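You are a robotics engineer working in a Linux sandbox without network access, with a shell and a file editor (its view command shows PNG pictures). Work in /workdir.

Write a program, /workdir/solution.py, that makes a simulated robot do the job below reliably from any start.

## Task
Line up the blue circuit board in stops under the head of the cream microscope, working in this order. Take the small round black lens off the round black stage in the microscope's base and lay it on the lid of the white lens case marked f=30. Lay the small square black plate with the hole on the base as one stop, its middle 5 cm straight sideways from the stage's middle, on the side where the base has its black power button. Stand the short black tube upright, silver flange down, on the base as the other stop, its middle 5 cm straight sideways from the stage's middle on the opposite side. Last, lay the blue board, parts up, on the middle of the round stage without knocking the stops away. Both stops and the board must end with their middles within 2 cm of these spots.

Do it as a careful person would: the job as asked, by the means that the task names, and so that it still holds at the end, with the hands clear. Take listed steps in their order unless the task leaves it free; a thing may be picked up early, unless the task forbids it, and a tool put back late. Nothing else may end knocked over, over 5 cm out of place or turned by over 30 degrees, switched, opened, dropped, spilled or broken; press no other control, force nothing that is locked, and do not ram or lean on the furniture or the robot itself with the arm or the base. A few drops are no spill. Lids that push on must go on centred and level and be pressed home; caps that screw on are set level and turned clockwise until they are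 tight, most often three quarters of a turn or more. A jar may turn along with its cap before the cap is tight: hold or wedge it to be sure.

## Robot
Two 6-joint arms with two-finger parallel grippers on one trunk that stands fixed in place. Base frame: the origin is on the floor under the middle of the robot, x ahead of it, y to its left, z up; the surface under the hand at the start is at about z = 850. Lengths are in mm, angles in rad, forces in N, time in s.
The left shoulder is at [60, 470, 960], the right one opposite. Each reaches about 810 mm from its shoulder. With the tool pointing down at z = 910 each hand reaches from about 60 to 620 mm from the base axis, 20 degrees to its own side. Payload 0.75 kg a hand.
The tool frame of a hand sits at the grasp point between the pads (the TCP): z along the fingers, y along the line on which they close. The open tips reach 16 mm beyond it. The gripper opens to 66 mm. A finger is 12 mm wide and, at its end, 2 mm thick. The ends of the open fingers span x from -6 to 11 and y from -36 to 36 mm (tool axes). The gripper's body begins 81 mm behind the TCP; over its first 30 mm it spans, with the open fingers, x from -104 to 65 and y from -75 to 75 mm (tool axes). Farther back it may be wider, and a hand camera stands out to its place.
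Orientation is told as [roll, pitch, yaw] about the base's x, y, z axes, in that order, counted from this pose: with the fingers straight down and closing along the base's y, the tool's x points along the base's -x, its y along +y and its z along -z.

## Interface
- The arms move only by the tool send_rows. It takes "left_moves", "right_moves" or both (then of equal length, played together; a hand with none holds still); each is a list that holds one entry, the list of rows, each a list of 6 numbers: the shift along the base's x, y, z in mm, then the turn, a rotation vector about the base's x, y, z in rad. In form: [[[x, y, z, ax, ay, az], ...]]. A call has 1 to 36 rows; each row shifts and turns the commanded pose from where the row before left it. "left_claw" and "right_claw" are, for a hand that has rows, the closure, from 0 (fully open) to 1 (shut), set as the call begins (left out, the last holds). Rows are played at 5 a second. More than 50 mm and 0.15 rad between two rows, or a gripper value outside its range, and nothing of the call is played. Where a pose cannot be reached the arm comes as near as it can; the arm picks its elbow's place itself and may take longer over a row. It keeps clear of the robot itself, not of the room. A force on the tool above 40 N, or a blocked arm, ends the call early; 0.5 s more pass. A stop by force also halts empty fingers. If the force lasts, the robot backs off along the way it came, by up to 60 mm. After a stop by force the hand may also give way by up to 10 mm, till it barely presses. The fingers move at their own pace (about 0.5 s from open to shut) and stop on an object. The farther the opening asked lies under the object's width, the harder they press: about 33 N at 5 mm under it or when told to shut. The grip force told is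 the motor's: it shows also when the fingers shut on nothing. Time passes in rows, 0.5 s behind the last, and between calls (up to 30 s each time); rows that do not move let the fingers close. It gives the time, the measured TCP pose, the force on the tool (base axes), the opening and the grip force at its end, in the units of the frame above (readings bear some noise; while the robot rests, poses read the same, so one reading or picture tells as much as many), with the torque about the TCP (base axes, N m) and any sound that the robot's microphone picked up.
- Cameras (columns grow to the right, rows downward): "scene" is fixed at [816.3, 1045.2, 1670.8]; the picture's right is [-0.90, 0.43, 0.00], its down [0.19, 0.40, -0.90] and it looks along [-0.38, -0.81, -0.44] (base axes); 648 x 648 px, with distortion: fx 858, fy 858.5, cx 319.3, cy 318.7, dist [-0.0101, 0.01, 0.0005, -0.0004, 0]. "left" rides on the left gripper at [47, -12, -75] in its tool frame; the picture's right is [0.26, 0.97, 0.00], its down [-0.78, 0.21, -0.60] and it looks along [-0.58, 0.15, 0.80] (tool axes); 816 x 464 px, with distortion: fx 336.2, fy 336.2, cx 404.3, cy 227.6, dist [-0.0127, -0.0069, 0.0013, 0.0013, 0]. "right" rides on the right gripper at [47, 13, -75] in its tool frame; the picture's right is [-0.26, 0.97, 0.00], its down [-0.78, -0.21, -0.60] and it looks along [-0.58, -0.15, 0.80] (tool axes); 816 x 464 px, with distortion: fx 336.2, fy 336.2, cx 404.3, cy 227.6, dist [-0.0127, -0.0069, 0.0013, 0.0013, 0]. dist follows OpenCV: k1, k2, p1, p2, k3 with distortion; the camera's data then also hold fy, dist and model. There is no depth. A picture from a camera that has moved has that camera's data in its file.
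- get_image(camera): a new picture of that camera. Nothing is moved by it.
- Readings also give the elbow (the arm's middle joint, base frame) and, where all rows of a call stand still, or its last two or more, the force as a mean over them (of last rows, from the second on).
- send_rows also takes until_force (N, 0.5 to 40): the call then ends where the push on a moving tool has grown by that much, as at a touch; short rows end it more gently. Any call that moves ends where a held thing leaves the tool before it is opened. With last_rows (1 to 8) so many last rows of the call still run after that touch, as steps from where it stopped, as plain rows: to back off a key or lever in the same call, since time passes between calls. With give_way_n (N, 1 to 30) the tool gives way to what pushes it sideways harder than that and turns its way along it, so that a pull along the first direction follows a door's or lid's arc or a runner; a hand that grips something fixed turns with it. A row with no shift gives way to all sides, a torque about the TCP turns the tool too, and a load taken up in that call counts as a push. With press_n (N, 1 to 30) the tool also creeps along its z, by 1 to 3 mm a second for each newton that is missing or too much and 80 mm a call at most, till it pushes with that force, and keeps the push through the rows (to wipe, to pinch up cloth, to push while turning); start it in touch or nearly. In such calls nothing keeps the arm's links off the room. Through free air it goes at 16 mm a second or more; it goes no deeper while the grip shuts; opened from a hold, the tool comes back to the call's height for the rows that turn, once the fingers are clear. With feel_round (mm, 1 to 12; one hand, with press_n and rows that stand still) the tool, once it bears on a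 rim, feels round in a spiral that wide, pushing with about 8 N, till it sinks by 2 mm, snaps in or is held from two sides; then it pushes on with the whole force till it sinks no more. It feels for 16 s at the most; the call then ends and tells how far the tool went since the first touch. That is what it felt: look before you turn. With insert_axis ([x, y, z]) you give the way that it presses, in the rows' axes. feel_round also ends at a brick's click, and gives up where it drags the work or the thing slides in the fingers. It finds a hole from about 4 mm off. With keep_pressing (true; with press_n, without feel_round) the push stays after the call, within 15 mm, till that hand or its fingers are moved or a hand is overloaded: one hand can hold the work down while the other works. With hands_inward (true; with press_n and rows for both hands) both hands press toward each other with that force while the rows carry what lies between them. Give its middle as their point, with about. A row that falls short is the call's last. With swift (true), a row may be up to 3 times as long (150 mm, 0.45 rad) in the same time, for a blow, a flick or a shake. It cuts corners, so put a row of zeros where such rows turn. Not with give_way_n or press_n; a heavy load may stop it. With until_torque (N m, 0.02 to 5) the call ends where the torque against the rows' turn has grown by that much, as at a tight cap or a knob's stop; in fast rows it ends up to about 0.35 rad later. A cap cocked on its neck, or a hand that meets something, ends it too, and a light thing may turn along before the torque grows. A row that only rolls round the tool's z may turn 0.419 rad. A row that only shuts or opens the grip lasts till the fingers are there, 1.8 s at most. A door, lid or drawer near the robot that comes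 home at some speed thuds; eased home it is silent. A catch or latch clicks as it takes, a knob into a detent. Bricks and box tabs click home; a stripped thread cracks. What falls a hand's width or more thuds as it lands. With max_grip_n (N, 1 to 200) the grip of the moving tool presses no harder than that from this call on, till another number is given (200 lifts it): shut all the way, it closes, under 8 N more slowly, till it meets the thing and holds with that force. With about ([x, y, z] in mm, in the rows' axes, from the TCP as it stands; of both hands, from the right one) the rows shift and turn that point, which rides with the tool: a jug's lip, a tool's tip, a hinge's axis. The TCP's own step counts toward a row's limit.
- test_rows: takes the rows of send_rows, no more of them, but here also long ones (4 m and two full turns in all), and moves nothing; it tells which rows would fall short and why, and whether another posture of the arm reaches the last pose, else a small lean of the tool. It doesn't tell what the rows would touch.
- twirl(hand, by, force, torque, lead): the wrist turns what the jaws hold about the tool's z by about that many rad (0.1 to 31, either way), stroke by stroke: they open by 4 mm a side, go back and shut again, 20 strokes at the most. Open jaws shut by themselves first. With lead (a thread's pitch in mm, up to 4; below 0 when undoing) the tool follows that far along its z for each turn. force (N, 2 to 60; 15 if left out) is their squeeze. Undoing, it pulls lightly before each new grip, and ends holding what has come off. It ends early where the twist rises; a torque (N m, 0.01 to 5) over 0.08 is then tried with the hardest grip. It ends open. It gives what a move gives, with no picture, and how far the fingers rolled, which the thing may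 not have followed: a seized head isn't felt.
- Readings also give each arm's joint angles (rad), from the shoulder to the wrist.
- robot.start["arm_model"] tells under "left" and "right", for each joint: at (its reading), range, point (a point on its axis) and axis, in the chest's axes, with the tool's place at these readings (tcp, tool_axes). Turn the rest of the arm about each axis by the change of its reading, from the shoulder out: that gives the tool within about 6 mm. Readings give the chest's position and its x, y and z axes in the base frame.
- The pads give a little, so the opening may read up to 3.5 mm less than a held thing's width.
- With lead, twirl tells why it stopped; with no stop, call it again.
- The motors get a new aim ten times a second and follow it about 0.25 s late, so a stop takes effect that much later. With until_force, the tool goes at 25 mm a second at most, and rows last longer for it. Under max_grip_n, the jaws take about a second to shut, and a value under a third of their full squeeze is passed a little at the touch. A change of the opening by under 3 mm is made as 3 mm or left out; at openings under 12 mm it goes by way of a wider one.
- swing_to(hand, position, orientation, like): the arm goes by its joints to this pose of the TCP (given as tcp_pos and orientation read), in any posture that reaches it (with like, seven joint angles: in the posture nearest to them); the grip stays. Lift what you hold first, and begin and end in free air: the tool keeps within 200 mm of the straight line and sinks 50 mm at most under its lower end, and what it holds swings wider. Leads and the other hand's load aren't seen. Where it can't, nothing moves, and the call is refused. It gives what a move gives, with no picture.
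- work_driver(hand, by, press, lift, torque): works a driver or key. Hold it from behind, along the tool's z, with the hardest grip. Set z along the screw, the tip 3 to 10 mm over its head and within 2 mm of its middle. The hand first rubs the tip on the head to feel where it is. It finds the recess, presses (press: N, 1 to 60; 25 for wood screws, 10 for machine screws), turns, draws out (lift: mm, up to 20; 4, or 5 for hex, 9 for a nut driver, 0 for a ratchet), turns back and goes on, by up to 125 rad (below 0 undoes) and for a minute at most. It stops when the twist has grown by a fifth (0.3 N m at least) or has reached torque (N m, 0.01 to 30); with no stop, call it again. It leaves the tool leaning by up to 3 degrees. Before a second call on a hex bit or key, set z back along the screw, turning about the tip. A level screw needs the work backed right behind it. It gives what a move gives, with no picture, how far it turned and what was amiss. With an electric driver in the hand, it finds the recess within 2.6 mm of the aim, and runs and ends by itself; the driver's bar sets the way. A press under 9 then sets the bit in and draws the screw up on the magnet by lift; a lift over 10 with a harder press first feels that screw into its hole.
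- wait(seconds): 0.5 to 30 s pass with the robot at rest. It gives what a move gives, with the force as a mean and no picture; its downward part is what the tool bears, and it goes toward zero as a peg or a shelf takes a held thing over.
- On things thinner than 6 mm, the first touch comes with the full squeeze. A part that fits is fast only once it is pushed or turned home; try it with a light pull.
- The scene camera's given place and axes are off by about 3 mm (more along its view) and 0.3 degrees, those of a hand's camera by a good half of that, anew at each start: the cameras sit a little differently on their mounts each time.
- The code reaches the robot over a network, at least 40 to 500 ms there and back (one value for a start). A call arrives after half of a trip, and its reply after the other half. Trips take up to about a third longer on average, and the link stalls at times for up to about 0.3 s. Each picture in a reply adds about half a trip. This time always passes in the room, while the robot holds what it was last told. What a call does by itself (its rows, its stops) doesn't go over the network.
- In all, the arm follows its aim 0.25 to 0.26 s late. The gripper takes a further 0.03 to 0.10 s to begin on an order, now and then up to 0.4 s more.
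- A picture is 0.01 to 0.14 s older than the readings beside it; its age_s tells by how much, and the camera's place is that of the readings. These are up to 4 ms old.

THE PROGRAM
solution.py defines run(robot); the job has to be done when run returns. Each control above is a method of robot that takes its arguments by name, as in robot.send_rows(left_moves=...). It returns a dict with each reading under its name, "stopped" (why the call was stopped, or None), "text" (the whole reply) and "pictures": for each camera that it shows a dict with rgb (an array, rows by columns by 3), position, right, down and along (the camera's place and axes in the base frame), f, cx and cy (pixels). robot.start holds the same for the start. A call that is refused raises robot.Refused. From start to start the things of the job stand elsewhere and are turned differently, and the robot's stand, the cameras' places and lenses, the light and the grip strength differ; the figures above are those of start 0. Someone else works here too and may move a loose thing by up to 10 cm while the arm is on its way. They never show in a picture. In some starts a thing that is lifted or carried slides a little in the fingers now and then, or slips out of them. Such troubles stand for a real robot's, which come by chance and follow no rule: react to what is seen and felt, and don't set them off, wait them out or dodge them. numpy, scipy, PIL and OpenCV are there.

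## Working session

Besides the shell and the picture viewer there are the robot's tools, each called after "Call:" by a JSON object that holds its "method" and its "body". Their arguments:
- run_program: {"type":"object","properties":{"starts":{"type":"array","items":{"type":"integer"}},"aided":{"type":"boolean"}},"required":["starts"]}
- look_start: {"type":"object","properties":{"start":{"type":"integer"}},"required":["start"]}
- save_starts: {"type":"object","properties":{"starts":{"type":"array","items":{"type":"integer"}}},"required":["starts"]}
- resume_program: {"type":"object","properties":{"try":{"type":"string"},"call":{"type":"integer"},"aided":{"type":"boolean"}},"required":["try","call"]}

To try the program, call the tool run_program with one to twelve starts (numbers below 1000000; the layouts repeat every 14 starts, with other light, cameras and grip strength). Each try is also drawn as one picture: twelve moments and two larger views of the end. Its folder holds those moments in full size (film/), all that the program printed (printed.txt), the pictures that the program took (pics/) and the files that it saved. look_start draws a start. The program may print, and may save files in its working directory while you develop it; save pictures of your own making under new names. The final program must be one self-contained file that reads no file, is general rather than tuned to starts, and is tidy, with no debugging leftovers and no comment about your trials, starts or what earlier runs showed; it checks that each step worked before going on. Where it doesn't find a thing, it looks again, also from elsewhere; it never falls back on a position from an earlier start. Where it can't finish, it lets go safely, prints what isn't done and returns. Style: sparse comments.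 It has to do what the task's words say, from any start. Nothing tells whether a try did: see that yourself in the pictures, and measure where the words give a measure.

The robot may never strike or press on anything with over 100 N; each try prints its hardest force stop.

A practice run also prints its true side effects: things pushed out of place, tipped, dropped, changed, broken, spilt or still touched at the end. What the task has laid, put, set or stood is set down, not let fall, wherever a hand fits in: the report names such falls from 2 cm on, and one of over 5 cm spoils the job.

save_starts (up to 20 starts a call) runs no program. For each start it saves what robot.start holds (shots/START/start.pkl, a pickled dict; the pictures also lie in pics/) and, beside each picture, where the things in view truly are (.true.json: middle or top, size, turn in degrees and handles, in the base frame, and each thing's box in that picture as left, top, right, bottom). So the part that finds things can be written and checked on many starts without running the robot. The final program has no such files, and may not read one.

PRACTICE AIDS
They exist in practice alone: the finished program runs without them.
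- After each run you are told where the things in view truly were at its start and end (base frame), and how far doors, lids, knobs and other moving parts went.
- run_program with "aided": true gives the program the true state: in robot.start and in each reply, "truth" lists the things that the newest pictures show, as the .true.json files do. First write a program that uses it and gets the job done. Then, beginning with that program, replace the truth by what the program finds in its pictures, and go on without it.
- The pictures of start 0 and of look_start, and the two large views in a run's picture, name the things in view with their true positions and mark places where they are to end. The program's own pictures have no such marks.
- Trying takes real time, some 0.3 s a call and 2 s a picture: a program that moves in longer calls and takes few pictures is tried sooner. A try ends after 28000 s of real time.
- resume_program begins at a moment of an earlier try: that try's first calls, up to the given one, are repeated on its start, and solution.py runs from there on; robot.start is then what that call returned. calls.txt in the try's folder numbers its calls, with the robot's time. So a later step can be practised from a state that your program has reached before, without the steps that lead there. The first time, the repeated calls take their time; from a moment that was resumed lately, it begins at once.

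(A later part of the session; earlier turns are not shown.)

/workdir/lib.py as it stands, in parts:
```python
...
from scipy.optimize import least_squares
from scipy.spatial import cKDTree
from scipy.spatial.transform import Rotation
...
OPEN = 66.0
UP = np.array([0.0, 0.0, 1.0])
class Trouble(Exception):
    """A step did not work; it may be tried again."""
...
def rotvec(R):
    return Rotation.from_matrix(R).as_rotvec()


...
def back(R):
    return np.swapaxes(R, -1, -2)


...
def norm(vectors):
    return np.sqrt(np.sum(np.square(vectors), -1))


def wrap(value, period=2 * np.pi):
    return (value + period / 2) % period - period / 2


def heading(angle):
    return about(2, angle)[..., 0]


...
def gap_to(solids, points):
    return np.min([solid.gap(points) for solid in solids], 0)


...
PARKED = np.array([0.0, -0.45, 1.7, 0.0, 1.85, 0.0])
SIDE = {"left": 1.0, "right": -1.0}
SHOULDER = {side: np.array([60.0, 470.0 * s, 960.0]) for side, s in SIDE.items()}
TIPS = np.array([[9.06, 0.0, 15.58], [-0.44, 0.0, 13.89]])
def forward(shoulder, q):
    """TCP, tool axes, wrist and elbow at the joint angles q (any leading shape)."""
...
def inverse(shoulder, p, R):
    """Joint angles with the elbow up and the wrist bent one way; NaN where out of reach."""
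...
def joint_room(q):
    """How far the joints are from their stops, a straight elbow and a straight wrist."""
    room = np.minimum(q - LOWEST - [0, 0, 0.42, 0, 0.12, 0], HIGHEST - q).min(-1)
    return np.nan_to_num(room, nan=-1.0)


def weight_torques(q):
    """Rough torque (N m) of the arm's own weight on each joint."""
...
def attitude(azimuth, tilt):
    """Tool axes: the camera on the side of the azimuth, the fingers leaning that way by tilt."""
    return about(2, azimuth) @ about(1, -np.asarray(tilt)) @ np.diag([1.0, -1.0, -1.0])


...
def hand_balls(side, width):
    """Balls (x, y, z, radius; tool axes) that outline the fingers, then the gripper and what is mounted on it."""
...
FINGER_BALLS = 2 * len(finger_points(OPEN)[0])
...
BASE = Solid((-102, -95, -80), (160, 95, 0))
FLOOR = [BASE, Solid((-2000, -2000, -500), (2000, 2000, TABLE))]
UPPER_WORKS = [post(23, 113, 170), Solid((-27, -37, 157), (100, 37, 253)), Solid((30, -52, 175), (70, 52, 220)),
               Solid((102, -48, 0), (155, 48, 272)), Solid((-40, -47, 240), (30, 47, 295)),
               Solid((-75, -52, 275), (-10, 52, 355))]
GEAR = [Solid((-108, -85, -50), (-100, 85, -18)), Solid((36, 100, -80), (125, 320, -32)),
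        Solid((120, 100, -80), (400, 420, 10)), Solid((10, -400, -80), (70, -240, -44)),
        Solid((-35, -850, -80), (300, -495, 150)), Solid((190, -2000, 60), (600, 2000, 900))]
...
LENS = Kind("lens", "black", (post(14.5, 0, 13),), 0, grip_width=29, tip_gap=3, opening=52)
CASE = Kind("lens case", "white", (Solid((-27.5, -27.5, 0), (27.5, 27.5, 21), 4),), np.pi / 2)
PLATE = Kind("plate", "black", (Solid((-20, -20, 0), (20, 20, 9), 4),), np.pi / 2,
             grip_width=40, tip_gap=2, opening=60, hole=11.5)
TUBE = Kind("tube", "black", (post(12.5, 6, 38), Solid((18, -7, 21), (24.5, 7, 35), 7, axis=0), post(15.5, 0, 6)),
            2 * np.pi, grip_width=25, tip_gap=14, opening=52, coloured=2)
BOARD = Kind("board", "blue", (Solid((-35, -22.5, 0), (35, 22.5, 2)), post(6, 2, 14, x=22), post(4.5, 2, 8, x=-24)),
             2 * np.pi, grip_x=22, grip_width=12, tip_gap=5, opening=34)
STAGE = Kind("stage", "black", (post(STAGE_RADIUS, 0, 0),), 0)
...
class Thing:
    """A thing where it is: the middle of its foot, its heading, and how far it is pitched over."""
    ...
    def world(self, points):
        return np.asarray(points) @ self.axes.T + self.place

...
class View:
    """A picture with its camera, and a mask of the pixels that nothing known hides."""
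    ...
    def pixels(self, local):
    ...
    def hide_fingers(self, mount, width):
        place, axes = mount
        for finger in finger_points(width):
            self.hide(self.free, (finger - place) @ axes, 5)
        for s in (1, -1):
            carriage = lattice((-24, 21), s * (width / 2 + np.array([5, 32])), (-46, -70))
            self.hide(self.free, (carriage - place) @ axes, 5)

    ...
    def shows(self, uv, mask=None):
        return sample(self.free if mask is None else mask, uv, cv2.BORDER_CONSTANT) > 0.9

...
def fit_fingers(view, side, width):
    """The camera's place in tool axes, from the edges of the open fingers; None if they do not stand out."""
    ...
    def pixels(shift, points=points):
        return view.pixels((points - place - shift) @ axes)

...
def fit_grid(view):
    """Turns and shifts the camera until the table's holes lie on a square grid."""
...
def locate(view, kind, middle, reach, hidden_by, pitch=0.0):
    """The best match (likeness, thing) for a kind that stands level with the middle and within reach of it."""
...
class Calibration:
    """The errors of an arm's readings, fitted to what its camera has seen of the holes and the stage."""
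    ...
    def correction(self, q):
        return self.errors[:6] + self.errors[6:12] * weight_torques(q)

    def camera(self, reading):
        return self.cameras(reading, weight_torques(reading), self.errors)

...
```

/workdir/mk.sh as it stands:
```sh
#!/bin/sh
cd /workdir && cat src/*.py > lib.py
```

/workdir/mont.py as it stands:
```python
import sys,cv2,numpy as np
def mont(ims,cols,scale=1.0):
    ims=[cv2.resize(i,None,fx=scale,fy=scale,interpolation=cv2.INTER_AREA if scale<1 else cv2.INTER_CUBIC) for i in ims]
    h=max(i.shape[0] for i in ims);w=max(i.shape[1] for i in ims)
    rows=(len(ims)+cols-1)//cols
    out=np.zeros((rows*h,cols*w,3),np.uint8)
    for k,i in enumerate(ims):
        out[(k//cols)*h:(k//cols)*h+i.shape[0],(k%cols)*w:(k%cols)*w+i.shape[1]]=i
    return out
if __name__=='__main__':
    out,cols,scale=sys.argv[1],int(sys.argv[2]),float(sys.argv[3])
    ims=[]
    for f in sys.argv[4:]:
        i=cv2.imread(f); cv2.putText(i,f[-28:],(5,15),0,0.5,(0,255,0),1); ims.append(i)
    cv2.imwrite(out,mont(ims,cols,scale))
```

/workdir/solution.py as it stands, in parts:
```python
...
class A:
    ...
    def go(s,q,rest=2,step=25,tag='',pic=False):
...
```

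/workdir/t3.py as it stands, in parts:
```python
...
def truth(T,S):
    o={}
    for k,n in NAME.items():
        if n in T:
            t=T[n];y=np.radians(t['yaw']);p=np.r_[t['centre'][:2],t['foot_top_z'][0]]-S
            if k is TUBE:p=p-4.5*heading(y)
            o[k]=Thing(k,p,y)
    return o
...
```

View /workdir/v/a.png

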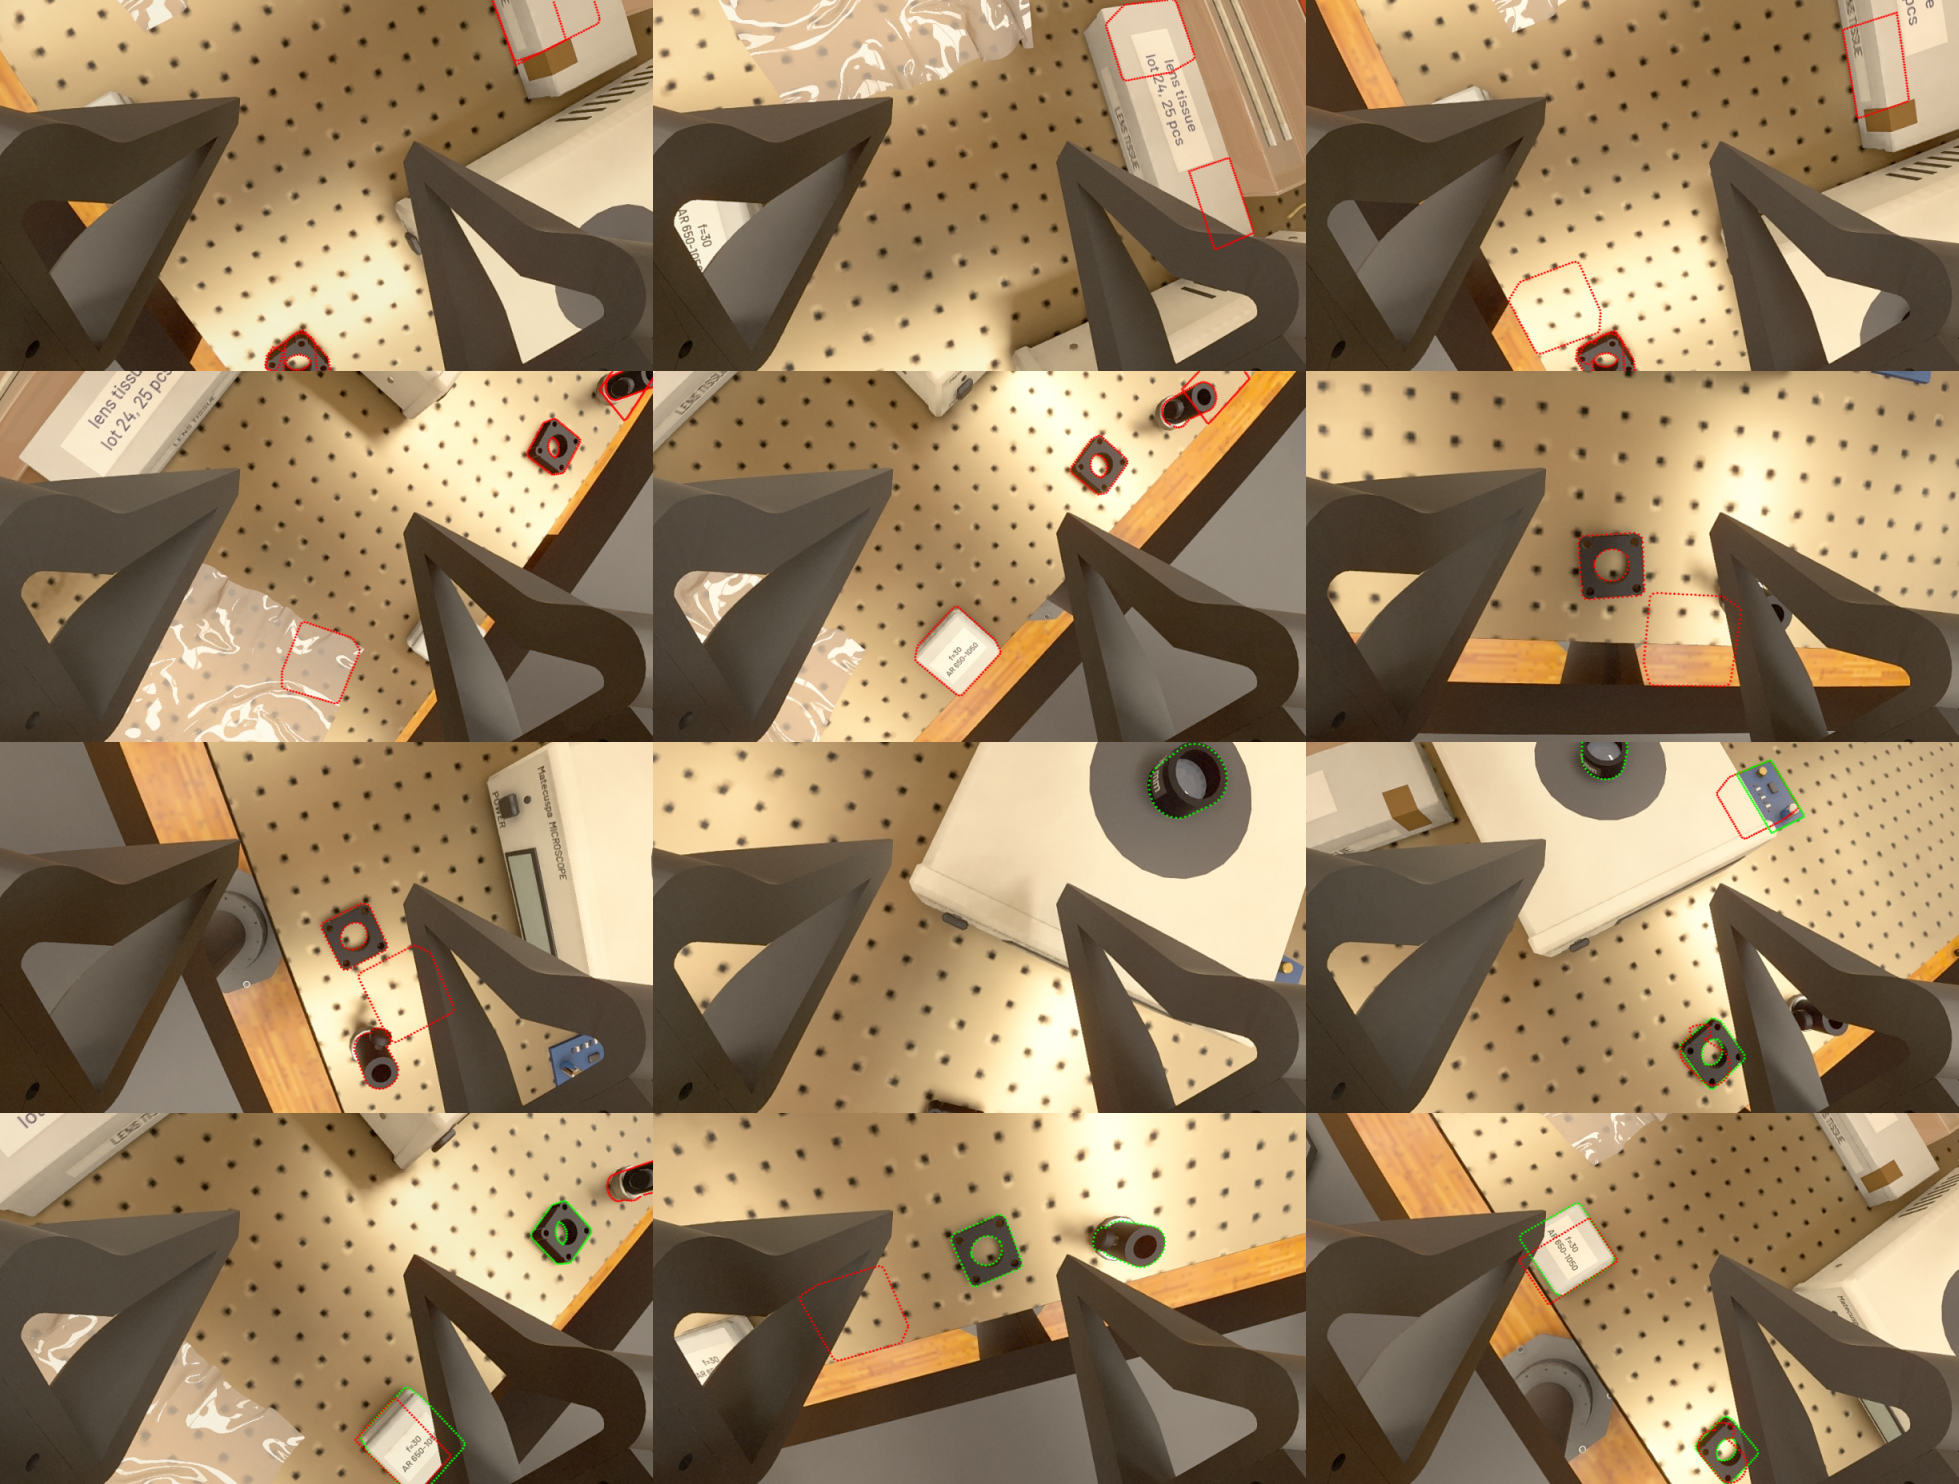

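```bash
cd /workdir && cat > src/h_arm.py <<'E'
class Slack:
    """Learns how far each joint comes to rest from its command: sag, friction, an offset of the rows, and the rest."""

    LOAD_FRICTION = np.radians([0, 0.08, 0.06, 0, 0, 0])
    WANDER = np.radians([0.2, 0.25, 0.3, 0.35, 0.3, 0.35])

    def __init__(self):
        self.state = np.r_[np.radians([0, 0.12, 0.08, 1.5, 1.5, 0, 0.16, 0.47, 0.25, 0.1, 0.22, 0.2]), np.zeros(12)]
        self.doubt = np.diag(np.square(np.r_[np.radians([0, 0.05, 0.1, 1.5, 1.5, 0, 0.04, 0.12, 0.15, 0.06, 0.08, 0.06]),
                                             np.zeros(6), self.WANDER]))
        self.lose_offset()

    def lose_offset(self):
        self.state[12:18] = self.doubt[12:18] = self.doubt[:, 12:18] = 0
        self.doubt[12:18, 12:18] = np.diag(np.square([6, 6, 6, 0.02, 0.02, 0.02]))

    def model(self, q, way):
        p, R, _, _ = forward(np.zeros(3), q + 1e-5 * np.eye(7, 6, -1))
        J = np.c_[p[1:] - p[0], rotvec(R[1:] @ R[0].T)].T / 1e-5
        torques = weight_torques(q)
        H = np.c_[np.diag(torques), -np.diag(way), np.linalg.pinv(J), np.eye(6)]
        return H, H @ self.state - way * self.LOAD_FRICTION * np.abs(torques)

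    def expect(self, q, way):
        return self.model(q, way)[1]

    def travel(self, change):
        kept = np.r_[np.ones(18), np.exp(-np.abs(change) / 0.25 - 0.02)]
        self.state = self.state * kept
        self.doubt = self.doubt * np.outer(kept, kept) + np.diag((1 - kept ** 2) * np.r_[np.zeros(18), self.WANDER ** 2])

    def learn(self, q, way, off):
        H, expected = self.model(q, way)
        gain = self.doubt @ H.T @ np.linalg.inv(H @ self.doubt @ H.T + np.radians(0.04) ** 2 * np.eye(6))
        self.state = self.state + gain @ (off - expected)
        self.doubt = self.doubt - gain @ H @ self.doubt


def joint_line(a, b):
    return np.linspace(a, b, int(np.abs(b - a).max() / 0.03) + 2)


def paced(path, pace):
    """The path in steps of about pace mm, eased at both ends."""
    p, R, _, _ = forward(np.zeros(3), path)
    effort = np.max([norm(np.diff(p, axis=0)), 260 * norm(rotvec(R[1:] @ back(R[:-1]))),
                     260 * np.abs(np.diff(path, axis=0)).max(1)], 0)
    run = np.r_[0, np.cumsum(effort + 1e-6)]
    count = np.arange(int(run[-1] / pace) + 3)
    steps = np.minimum(1, (1 + np.minimum(count, count[::-1])) / 2.5)
    at = np.r_[0, np.cumsum(steps)] / steps.sum() * run[-1]
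    return np.stack([np.interp(at, run, joint) for joint in path.T], 1)


class Arm:
    """Moves along paths of true joint angles."""

    def __init__(self, robot, side, stage):
        self.robot, self.side = robot, side
        self.calibration, self.slack = Calibration(side, stage), Slack()
        self.way = np.ones(6)
        self.read(robot.start)
        self.command = self.reading - self.slack.expect(self.reading, np.zeros(6))
        self.optics = self.view(robot.start["pictures"][side])

    def read(self, reply):
        R = Rotation.from_euler("xyz", reply[self.side + "_orientation"]).as_matrix() @ np.diag([-1, 1, -1])
        self.reading = inverse(SHOULDER[self.side], np.array(reply[self.side + "_tcp_pos"]), R)
        self.width = reply[self.side + "_grip_width"]

    @property
    def shoulder(self):
        return self.calibration.shoulder

    @property
    def joints(self):
        return self.reading + self.calibration.correction(self.reading)

    def room(self, q):
        return np.minimum(joint_room(q), joint_room(q - self.calibration.errors[:6]) + 0.02)

    def miss(self, q):
        return forward(self.shoulder, self.joints)[0] - forward(self.shoulder, q)[0]

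    def play(self, rows, **options):
        for first in range(0, len(rows), 36):
            reply = self.robot.send_rows(**{self.side + "_moves": [rows[first:first + 36]]}, **options)
            self.read(reply)
            if reply["stopped"]:
                self.slack.lose_offset()
                self.command = self.reading - self.slack.expect(self.reading, np.zeros(6))
                raise Trouble(f"the {self.side} arm was stopped: {reply['stopped']}")

    def follow(self, path, pace, touching=False):
        """Leads each joint by its sag, and by its friction in the way that it is about to turn."""
        path = paced(np.vstack([joint_line(self.joints, path[0]), path[1:]]), pace)
        aims = path - self.calibration.correction(path)
        ways, farthest = [], self.reading
        for aim in aims:
            self.way = np.where((aim - farthest) * self.way < -0.001, -self.way, self.way)
            farthest = np.where((aim - farthest) * self.way > 0, aim, farthest)
            ways.append(self.way)
        self.slack.travel(np.abs(np.diff(aims, axis=0)).sum(0))
        commands = [aim - self.slack.expect(aim, way) for aim, way in zip(aims, ways[1:] + ways[-1:])]
        p, R, _, _ = forward(np.zeros(3), np.array([self.command] + commands))
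        rows = []
        for row in np.c_[np.diff(p, axis=0), rotvec(R[1:] @ back(R[:-1]))]:
            parts = 1 + int(max(norm(row[:3]) / 48, norm(row[3:]) / 0.145))
            rows += [(row / parts).tolist()] * parts
        self.command = commands[-1]
        self.play(rows + [[0.0] * 6])
        if not touching:
            self.slack.learn(self.reading, self.way, self.reading - self.command)

    def settle(self, q, tolerance):
        for _ in range(4):
            if not tolerance < norm(self.miss(q)) < 15:
                break
            self.follow([q], 4)
        if norm(self.miss(q)) > tolerance + 4:
            raise Trouble(f"the {self.side} hand did not get to its place")

    def grip(self, width):
        self.play([[0.0] * 6] * 4, **{self.side + "_claw": 1 - width / OPEN})

    def view(self, picture):
        view = View(picture)
        if self.width > OPEN - 1 and len(self.calibration.mounts) < 5:
            place = fit_fingers(view, self.side, self.width)
            if place is not None:
                self.calibration.mounts.append(place)
        view.hide_fingers(self.calibration.mount, self.width)
        view.place, view.axes = self.calibration.camera(self.reading)
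        return view

    def look(self, in_the_way):
        """Takes a picture and corrects the arm's readings by it."""
        view = self.view(self.robot.get_image(camera=self.side)["pictures"][self.side])
        grid, stage_ray = fit_grid(view), None
        if grid is not None and norm(np.sqrt(np.diag(grid.spread)[3:])) < 0.01:
            view.axes, view.place[2] = grid.axes, grid.place[2]
        if grid is not None or self.calibration.records:
            sure, stage = locate(view, STAGE, np.zeros(3), 30 if self.anchored else 70, in_the_way)
            if sure > 0.62:
                stage_ray = (stage.place - view.place) @ view.axes
        if grid is not None or stage_ray is not None:
            self.calibration.learn(self.reading, grid, stage_ray)
        view.place, view.axes = self.calibration.camera(self.reading)
        return view

    @property
    def anchored(self):
        return sum(grid is not None and ray is not None for _, grid, ray in self.calibration.records) >= 2


E
cat > src/i_plan.py <<'E'
# ---------------------------------------------------------------- planning

PAD = np.array([3.0, 0.0, 8.0])
TILTS = np.radians([30, 36, 42, 46, 50, 54])
TURNS = np.radians(np.arange(0, 360, 5))
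HOVERS = [(20, 55), (0, 50), (45, 45), (70, 35), (60, 20)]
RISE = 11.0
CARRY_HEIGHT = 22.0


def holding_pose(thing, azimuth, tilt):
    """The hand's pose (x, y, z, azimuth, tilt) with the thing between the pads."""
    azimuth, tilt = np.broadcast_arrays(azimuth, tilt)
    R = attitude(azimuth, tilt)
    p = thing.world([thing.kind.grip_x, 0, 0]) - R @ PAD
    p[..., 2] = thing.place[2] + thing.kind.tip_gap - (R[..., 2, :] @ TIPS.T).min(-1)
    return np.concatenate([p, azimuth[..., None], tilt[..., None]], -1)


def shifted(pose, up, behind=0.0, way=None):
    """The pose moved up, and back against its azimuth or against the given way."""
    pose = np.array(pose)
    pose[..., :3] += up * UP - behind * heading(pose[..., 3] if way is None else way)
    return pose


def joints_at(arm, pose):
    return inverse(arm.shoulder, pose[..., :3], attitude(pose[..., 3], pose[..., 4]))


def route(arm, *poses):
    """Joint angles along straight lines through the poses; the azimuth turns along with the arm."""
    def bearing(pose):
        return np.arctan2(pose[..., 1] - arm.shoulder[1], pose[..., 0] - arm.shoulder[0])

    poses = np.array(poses)
    poses[:, 3] = wrap(poses[:, 3] - bearing(poses))
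    line = np.vstack([np.linspace(a, b, int(max(norm(b[:3] - a[:3]) / 8, np.abs(b - a)[3:].max() / 0.05)) + 2)
                      for a, b in zip(poses, poses[1:])])
    line[:, 3] += bearing(line)
    return joints_at(arm, line)


class Space:
    """What an arm has to keep clear of. The fingers and their load may come down on the supports."""

    def __init__(self, arm, obstacles, supports=()):
        self.arm, self.obstacles, self.supports = arm, list(obstacles), list(supports)

    def gaps(self, q, width, load=np.zeros((0, 3))):
        p, R, wrist, elbow = forward(self.arm.shoulder, q)
        balls = np.vstack([np.c_[load, np.zeros(len(load))], hand_balls(self.arm.side, width)])
        along = np.linspace(0.15, 1, 7)[:, None]
        points = np.concatenate([p[:, None] + balls[:, :3] @ back(R), wrist[:, None] + along * (elbow - wrist)[:, None]], 1)
        radii = np.r_[balls[:, 3], np.full(7, 42.0)]
        gaps = gap_to(self.obstacles, points)
        if self.supports:
            points[:, :len(load) + FINGER_BALLS, 2] += 10
            gaps = np.minimum(gaps, gap_to(self.supports, points))
        return (gaps - radii).min(1)

    def merits(self, q, width, load=np.zeros((0, 3))):
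        """For each posture: from 0, barely possible, to 12, roomy; below 0 if impossible."""
        flat = q.reshape(-1, 6)
        merit = np.minimum((self.arm.room(flat) - 0.05) * 70, 12)
        fine = merit > 0
        if fine.any():
            merit[fine] = np.minimum(merit[fine], self.gaps(flat[fine], width, load) - 2)
        return merit.reshape(q.shape[:-1])

    def merit(self, path, width, load=np.zeros((0, 3))):
        return self.merits(path, width, load).min() if np.abs(np.diff(path, axis=0)).max() < 0.4 else -1.0

    def station(self, thing):
        """The merit of each tilt and azimuth (from the thing's heading) for gripping it or letting it go."""
        pose = holding_pose(thing, thing.yaw + TURNS, TILTS[:, None])
        merit = self.merits(joints_at(self.arm, pose), thing.kind.opening)
        fine = merit > 0
        hovers = [self.merits(joints_at(self.arm, shifted(pose[fine], up, behind)), OPEN) for behind, up in HOVERS]
        merit[fine] = np.minimum(merit[fine], np.max(hovers, 0))
        return merit

    def way_in(self, pose, kind):
        """The merit of the best way for the empty hand to the pose, and the pose that it hovers at before."""
        options = []
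        for n, (behind, up) in enumerate(HOVERS):
            hover = shifted(pose, up, behind)
            path = route(self.arm, hover, shifted(pose, RISE), pose)
            merit = min(self.merit(path, kind.opening), self.merits(path[:1], OPEN)[0])
            options.append((merit, hover, merit - 0.3 * n + 0.1 * min(self.gaps(path[:1], OPEN)[0], 25) if merit > 0 else -9))
        return max(options, key=lambda option: option[2])[:2]

    def gates(self, pose, level):
        """Poses at carrying height from which a thing may go down to the pose, or to which it may come up."""
        up = max(CARRY_HEIGHT - level, CARRY_HEIGHT)
        if level < -1:
            return [shifted(pose, up), shifted(pose, up, 50), shifted(pose, up, 50, 0.0)]
        return [shifted(pose, up, 70, way) for way in (0.0, pose[3], wrap(pose[3]) / 2, 0.6, -0.6)]

    def way_out(self, pose, level, width, load):
        """The merit of the best way for a held thing between the pose and carrying height, and its gate."""
        options = [(self.merit(route(self.arm, pose, shifted(pose, RISE), gate), width, load), gate)
                   for gate in self.gates(pose, level)]
        best = max(merit for merit, _ in options)
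        return next(option for option in options if option[0] >= min(best, max(best - 1, 0.1)))

    def way_across(self, a, b, width, load):
        """The merit of the best way for a held thing between two gates, and its path."""
        middle = (a + b) / 2
        middle[3] = a[3] + wrap(b[3] - a[3]) / 2
        best = -np.inf, None
        for via in ([], [shifted(middle, 0, 70, 0.0)], [shifted(middle, 40, 40, 0.0)]):
            path = route(self.arm, a, *via, b)
            best = max(best, (self.merit(path, width, load) - len(via), path), key=lambda option: option[0])
            if best[0] > 10:
                break
        return best

    def is_free(self, path, margin, ends):
        """Whether the empty hand keeps the margin along the path, or near its ends about what it has there."""
        if self.arm.room(path).min() < min(0.04, self.arm.room(np.array([q for q, _ in ends])).min() - 0.01):
            return False
        p = forward(self.arm.shoulder, path)[0]
        needed = [gap - 4 + 0.2 * norm(p - forward(self.arm.shoulder, q)[0]) for q, gap in ends]
        return np.all(self.gaps(path, OPEN) >= np.minimum(np.min(needed, 0), margin))

    def transit(self, goal, margin, rng):
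        """A path for the empty hand: straight in its joints, or by way of some postures in the open."""
        start = self.arm.joints
        ends = list(zip([start, goal], self.gaps(np.array([start, goal]), OPEN)))
        nodes = [start, goal]
        for q in (start, goal):
            p, R, _, _ = forward(self.arm.shoulder, q)
            nodes += list(inverse(self.arm.shoulder, p + [(0, 0, 70), (-70, 0, 30), (-90, 0, 90)], R))
            nodes.append(np.r_[q[0], PARKED[1:3], q[3:]])
            nodes.append(np.r_[q[0], PARKED[1:5], q[5]])
        share = rng.uniform(0, 1, (24, 1))
        nodes += list(start * share + goal * (1 - share) + rng.normal([0, -0.35, 0, 0, 0, 0], [0.3, 0.3, 0.3, 0.4, 0.4, 0.2], (24, 6)))
        nodes = np.array(nodes)
        nodes = nodes[(self.arm.room(nodes) > 0.1) | (np.arange(len(nodes)) < 2)]
        lengths, checked = norm((nodes[:, None] - nodes) * [2, 2, 1.5, 0.7, 0.7, 0.5]) + 0.2, set()
        while True:
            before = dijkstra(lengths, indices=0, return_predecessors=True)[1]
            if before[1] < 0:
                raise Trouble(f"no free way for the {self.arm.side} arm")
            chain = [1]
            while chain[0]:
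                chain.insert(0, before[chain[0]])
            for i, j in zip(chain, chain[1:]):
                if (i, j) not in checked and not self.is_free(joint_line(nodes[i], nodes[j]), margin, ends):
                    lengths[i, j] = lengths[j, i] = 0
                    break
                checked.add((i, j))
            else:
                return np.vstack([joint_line(nodes[i], nodes[j]) for i, j in zip(chain, chain[1:])])

    def vantage(self, points, weights, margin, rng):
        """The worth and the joint angles of a good posture for looking at the weighted points."""
        arm, n = self.arm, 700
        place, axes = arm.calibration.mount
        R = attitude(rng.uniform(-np.pi, np.pi, n), rng.uniform(0.15, 0.9, n))
        rays = (R @ axes @ np.c_[rng.uniform(-0.6, 0.6, n), rng.uniform(-0.55, 0.3, n), np.ones(n)][..., None])[..., 0]
        targets = points[rng.choice(len(points), n, p=weights / weights.sum())]
        cameras = targets + rays / rays[:, 2:] * rng.uniform(170, 300, (n, 1))
        q = inverse(arm.shoulder, cameras - R @ place, R)
        fine = np.nonzero(arm.room(q) > 0.2)[0]
        if len(fine):
            fine = fine[self.gaps(q[fine], OPEN) > margin + 5][:120]
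        if not len(fine):
            return -np.inf, None
        seen = in_sight(arm.optics, cameras[fine], R[fine] @ axes, points)
        worth = seen @ weights / weights.sum() - 0.03 * np.abs(q[fine] - arm.joints).max(1)
        return worth.max(), q[fine[worth.argmax()]]


def in_sight(optics, places, axes, points):
    """Which points each camera would show well: near, from above, and clear of the fingers and the microscope."""
    offsets = points - places[:, None]
    clear = cv2.erode(optics.free, np.ones((45, 45), np.uint8), borderValue=0)
    seen = optics.shows(optics.pixels(offsets @ axes), clear)
    seen &= (norm(offsets) < 430) & (norm(offsets[..., :2]) < -1.25 * offsets[..., 2])
    for z, solids in ((-2, [BASE]), (125, UPPER_WORKS[:1]), (165, UPPER_WORKS[1:4]), (220, UPPER_WORKS[1:4])):
        share = (z - points[:, 2]) / -offsets[..., 2]
        seen &= (share < 0) | (share > 1) | (gap_to(solids, points - share[..., None] * offsets) > 12)
    return seen


def grip_costs(kind):
    """How awkward each azimuth is, counted from the thing's heading."""
    if kind is PLATE:
        return np.where(np.abs(wrap(TURNS, np.pi / 2)) < 0.01, 0, np.inf)
    if kind is TUBE:
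        return np.interp(np.degrees(np.abs(wrap(TURNS))), [30, 50, 51, 159, 160, 175], [0, 5, 1e6, 1e6, 5, 1])
    return np.zeros(len(TURNS))


def heading_costs(kind):
    """How unfit each heading is for a thing at its goal, counted from the goal's."""
    off = np.degrees(np.abs(wrap(TURNS, kind.period or 1e-6)))
    if kind is PLATE:
        return 0.25 * off
    if kind is TUBE:
        return np.interp(off, [90, 150], [0, 5])
    if kind is BOARD:
        return np.where(off < 16, 0.5 * off, np.inf)
    return off


@dataclass
class Plan:
    arm: Arm
    thing: Thing
    goal: Thing
    tilt: float
    grip_turn: float
    merit: float = -1.0

    def pose(self, thing):
        return holding_pose(thing, thing.yaw + self.grip_turn, self.tilt)

    @property
    def load(self):
        pose = self.pose(self.thing)
        return (self.thing.points()[::2] - pose[:3]) @ attitude(*pose[3:])


def plans(space, thing, goal, turn_costs):
    """Ways to take the thing to the goal with one grip, the most promising first."""
    arm = space.arm
    pick, place = space.station(thing), space.station(goal)
    sides = [np.sign(joints_at(arm, holding_pose(t, t.yaw + TURNS, TILTS[:, None]))[..., 5]) for t in (thing, goal)]
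    steps = np.arange(len(TURNS))
    a, b = pick[:, :, None], place[:, None]
    worth = np.minimum(a, b) + 0.2 * (a + b) - grip_costs(thing.kind)[:, None] - turn_costs[(steps - steps[:, None]) % len(steps)]
    worth -= 0.3 * np.abs(wrap(goal.yaw + TURNS - thing.yaw - TURNS[:, None]))
    worth[(np.minimum(a, b) <= 0) | (sides[0][:, :, None] != sides[1][:, None])] = -np.inf
    for _ in range(8):
        t, i, j = np.unravel_index(worth.argmax(), worth.shape)
        if worth[t, i, j] < -100:
            return
        yield worth[t, i, j], Plan(arm, thing, replace(goal, yaw=goal.yaw + TURNS[j] - TURNS[i]), TILTS[t], TURNS[i])
        near = [np.abs(wrap(TURNS - TURNS[k])) < 0.1 for k in (i, j)]
        worth[t, near[0][:, None] & near[1]] = -np.inf


def rate(space, plan):
    """The least merit on the whole way of a plan."""
    kind, load = plan.thing.kind, plan.load
    merits, gates = [], []
    for thing in (plan.thing, plan.goal):
        merit, gate = space.way_out(plan.pose(thing), thing.place[2], kind.grip_width, load)
        merits += [merit, space.way_in(plan.pose(thing), kind)[0]]
        gates.append(gate)
    return min(*merits, space.way_across(*gates, kind.grip_width, load)[0])


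def best_plan(space, thing, goal, turn_costs):
    best = -np.inf, None
    for worth, plan in plans(space, thing, goal, turn_costs):
        if worth <= best[0] + 0.5:
            break
        plan.merit = rate(space, plan)
        promised = min(space.merits(joints_at(space.arm, plan.pose(t)), thing.kind.opening) for t in (thing, plan.goal))
        if plan.merit > 0:
            best = max(best, (worth - max(promised - plan.merit, 0), plan), key=lambda pair: pair[0])
    return best


E
sed -i 's/^from scipy.spatial import cKDTree/from scipy.sparse.csgraph import dijkstra\nfrom scipy.spatial import cKDTree/' src/a_base.py
sed -i 's/^PARKED = .*/PARKED = np.array([0.0, -0.6, 1.8, 0.0, 1.85, 0.0])/' src/b_kin.py
./mk.sh
cat > p2.py <<'E'
from lib import *
from dev import load
from t3 import truth
import time,sys
np.set_printoptions(precision=1,suppress=True,linewidth=200)
class FR:
    def __init__(s,d): s.start=d
print(forward(SHOULDER['left'],PARKED)[0])
for s in range(14):
    d,T=load(s);S=np.array(T['microscope stage']['top']);TT=truth(T,S);arms=[Arm(FR(d),c,np.r_[S[:2],0]) for c in SIDE]
    goals={LENS:Thing(LENS,TT[CASE].place+21*UP),PLATE:Thing(PLATE,np.array([0,52,0.])),TUBE:Thing(TUBE,np.array([0,-52,0.]),-np.pi/2),BOARD:Thing(BOARD,np.zeros(3),np.pi)}
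    o=f'{s}';t0=time.time()
    for k,g in goals.items():
        r=[]
        for a in arms:
            ob=UPPER_WORKS+GEAR+[t for kk,t in TT.items() if kk is not k and not(k is LENS and kk is CASE)]
            r.append(best_plan(Space(a,ob,FLOOR+[TT[CASE]]*(k is LENS)),TT[k],g,heading_costs(k)))
        w,p=max(r,key=lambda x:x[0])
        if p is None: o+=f' | {k.name} NONE';TT[k]=g;continue
        o+=f' | {k.name} {p.arm.side[0]} w{w:.1f} m{p.merit:.1f} t{np.degrees(p.tilt):.0f} az{np.degrees(wrap(p.thing.yaw+p.grip_turn)):.0f}>{np.degrees(wrap(p.goal.yaw+p.grip_turn)):.0f} y{np.degrees(wrap(p.goal.yaw-g.yaw,k.period or 1e-6)):.0f}';TT[k]=p.goal
    print(o,'%.1fs'%(time.time()-t0))
E
python p2.py
```

```text
[ 238.   470.  1151.3]
0 | lens r w6.3 m2.7 t50 az0>0 y0 | plate r w10.7 m8.0 t42 az-12>-5 y-5 | tube r w10.0 m5.3 t42 az-35>-5 y55 | board r w12.2 m8.0 t42 az30>30 y0 1.3s
1 | lens r w6.3 m2.7 t50 az-20>-20 y-0 | plate r w1.7 m1.2 t30 az-66>0 y0 | tube r w7.3 m8.0 t36 az27>25 y-85 | board r w12.4 m8.0 t42 az25>25 y-0 1.1s
2 | lens r w6.3 m2.7 t50 az-105>-105 y-0 | plate r w11.8 m8.0 t36 az-54>-90 y0 | tube r w11.6 m8.0 t42 az-27>5 y-90 | board r w12.6 m8.0 t42 az5>5 y0 1.5s
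3 | lens r w5.0 m2.7 t50 az10>10 y0 | plate r w9.9 m7.5 t42 az57>-5 y-5 | tube r w12.6 m8.0 t42 az-28>5 y65 | board r w12.8 m8.0 t42 az-5>-5 y0 1.4s
4 | lens l w6.3 m2.7 t50 az-75>-75 y-0 | plate l w5.6 m3.2 t42 az38>0 y0 | tube l w11.7 m8.0 t42 az-16>10 y-85 | board l w12.8 m8.0 t42 az-5>-5 y0 1.6s
5 | lens r w6.3 m2.7 t50 az-10>-10 y-0 | plate r w10.6 m8.0 t42 az4>-5 y-5 | tube r w12.3 m8.0 t30 az116>30 y90 | board r w12.3 m8.0 t42 az30>30 y0 1.2s
6 | lens r w6.3 m2.7 t50 az-65>-65 y-0 | plate r w9.1 m8.0 t42 az-70>-10 y-10 | tube r w12.2 m8.0 t42 az123>10 y90 | board r w11.8 m7.0 t42 az0>0 y0 1.3s
7 | lens l w6.3 m2.7 t50 az-10>-10 y-0 | plate l w11.9 m8.0 t36 az-83>-90 y0 | tube r w10.8 m8.0 t46 az95>50 y110 | board r w12.7 m8.0 t42 az0>0 y0 1.8s
8 | lens r w6.3 m2.7 t50 az-55>-55 y-0 | plate r w10.3 m8.0 t42 az-82>-5 y-5 | tube r w11.8 m8.0 t42 az41>40 y-45 | board r w12.6 m8.0 t42 az15>15 y-0 1.4s
9 | lens l w6.3 m2.7 t50 az-10>-10 y-0 | plate l w11.9 m8.0 t36 az-78>-90 y0 | tube r w12.7 m8.0 t42 az24>0 y90 | board r w12.7 m8.0 t42 az0>0 y0 1.4s
10 | lens l w6.3 m2.7 t50 az-10>-10 y-0 | plate l w10.7 m7.3 t36 az-41>0 y0 | tube NONE | board l w4.6 m2.8 t42 az-60>-60 y-0 0.7s
11 | lens r w6.3 m2.7 t50 az5>5 y0 | plate l w11.9 m8.0 t36 az-14>0 y0 | tube r w10.8 m8.0 t42 az115>50 y110 | board r w12.8 m8.0 t42 az-5>-5 y0 1.9s
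12 | lens l w6.3 m2.7 t50 az-10>-10 y-0 | plate l w9.4 m7.5 t30 az-51>-5 y-5 | tube l w11.8 m8.0 t42 az21>25 y-70 | board l w12.3 m8.0 t42 az30>30 y0 1.2s
13 | lens l w6.3 m2.7 t50 az-25>-25 y-0 | plate l w10.5 m8.0 t36 az51>5 y5 | tube l w11.7 m8.0 t42 az-10>10 y-85 | board l w12.5 m8.0 t42 az0>0 y0 1.2s
```

```bash
cd /workdir && sed -i 's/points\[:, :len(load) + FINGER_BALLS, 2\] += 10/points[:, :len(load) + FINGER_BALLS, 2] += 14/' src/i_plan.py && ./mk.sh && cat > p3.py <<'E'
from lib import *
from dev import load
from t3 import truth
import sys
class FR:
    def __init__(s,d): s.start=d
def show(m,gc):
    for t,row in zip(TILTS,m): print('  %2.0f'%np.degrees(t),''.join('.' if v<=0 else str(min(9,int(v))) for v in row))
    print('    ',''.join('x' if c>100 else ' ' for c in gc))
for s,k in((10,TUBE),(10,BOARD),(1,PLATE)):
    d,T=load(s);S=np.array(T['microscope stage']['top']);TT=truth(T,S);arms=[Arm(FR(d),c,np.r_[S[:2],0]) for c in SIDE]
    g={PLATE:Thing(PLATE,np.array([0,52,0.])),TUBE:Thing(TUBE,np.array([0,-52,0.]),0),BOARD:Thing(BOARD,np.zeros(3),np.pi)}[k]
    for a in arms:
        sp=Space(a,UPPER_WORKS+GEAR+[t for kk,t in TT.items() if kk is not k and kk is not LENS],FLOOR)
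        m=sp.station(TT[k]);m2=sp.station(g)
        if m.max()>0 or m2.max()>0:
            print(s,k.name,a.side,'yaw',np.degrees(TT[k].yaw));show(m,grip_costs(k));show(m2,[])
E
python p3.py
```

```text
10 tube left yaw -64.0
  30 ........................................................................
  36 ........................................................................
  42 ........................................................................
  46 ........................................................................
  50 ........................................................................
  54 ........................................................................
                xxxxxxxxxxxxxxxxxxxxx         xxxxxxxxxxxxxxxxxxxxx          
  30 22.....................................................................0
  36 346..................................................................112
  42 89990................................................................135
  46 99998...............................................................0369
  50 99999..............................................................04799
  54 999994............................................................048999
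     
10 tube right yaw -64.0
  30 ....................1..0740.............................................
  36 ...................02..2999980..........................................
  42 ..................0242.69999996.........................................
  46 ..................0255.899999992........................................
  50 ..................1111.111111111........................................
  54 ........................................................................
                xxxxxxxxxxxxxxxxxxxxx         xxxxxxxxxxxxxxxxxxxxx          
  30 ........................................................................
  36 ........................................................................
  42 ........................................................................
  46 ........................................................................
  50 ........................................................................
  54 ........................................................................
     
10 board left yaw 180.0
  30 ........................................................................
  36 ........................................................................
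  42 ........................33.062..........................................
  46 ...........................12222........................................
  50 ........................................................................
  54 ........................................................................
                                                                             
  30 ........................................................................
  36 .................................011233445552...........................
  42 ......................02345671.99999999999996...........................
  46 ..................134679999996.99999999999998...........................
  50 ...............246899999999951148999999999999...........................
  54 ...............59999999999970...5999999999999...........................
     
10 board right yaw 180.0
  30 ..............................9999999999999..39999999999996.............
  36 .............................299999999999992.89999999999999.............
  42 .............................399999999999998.8999999999997..............
  46 .............................222222222222220.1222222222222..............
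  50 ........................................................................
  54 ........................................................................
                                                                             
  30 ........................................................................
  36 ........................................................................
  42 ........................................................................
  46 ........................................................................
  50 ........................................................................
  54 ........................................................................
     
1 plate right yaw 24.000000000000004
  30 .799974210...........................................0113599999999999997
  36 ..16996300...........................................002489999999999950.
  42 ..1699841................................................99999999999950.
  46 ........................................................................
  50 ........................................................................
  54 ........................................................................
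      xxxxxxxxxxxxxxxxx xxxxxxxxxxxxxxxxx xxxxxxxxxxxxxxxxx xxxxxxxxxxxxxxxxx
  30 20.........................................................8999986532222
  36 321..0.....................................................8999999999864
  42 8531.......................................................9999999999999
  46 99630......................................................9999999999999
  50 960..0.....................................................9999999999999
  54 95....1....................................................9999999999999
     
```

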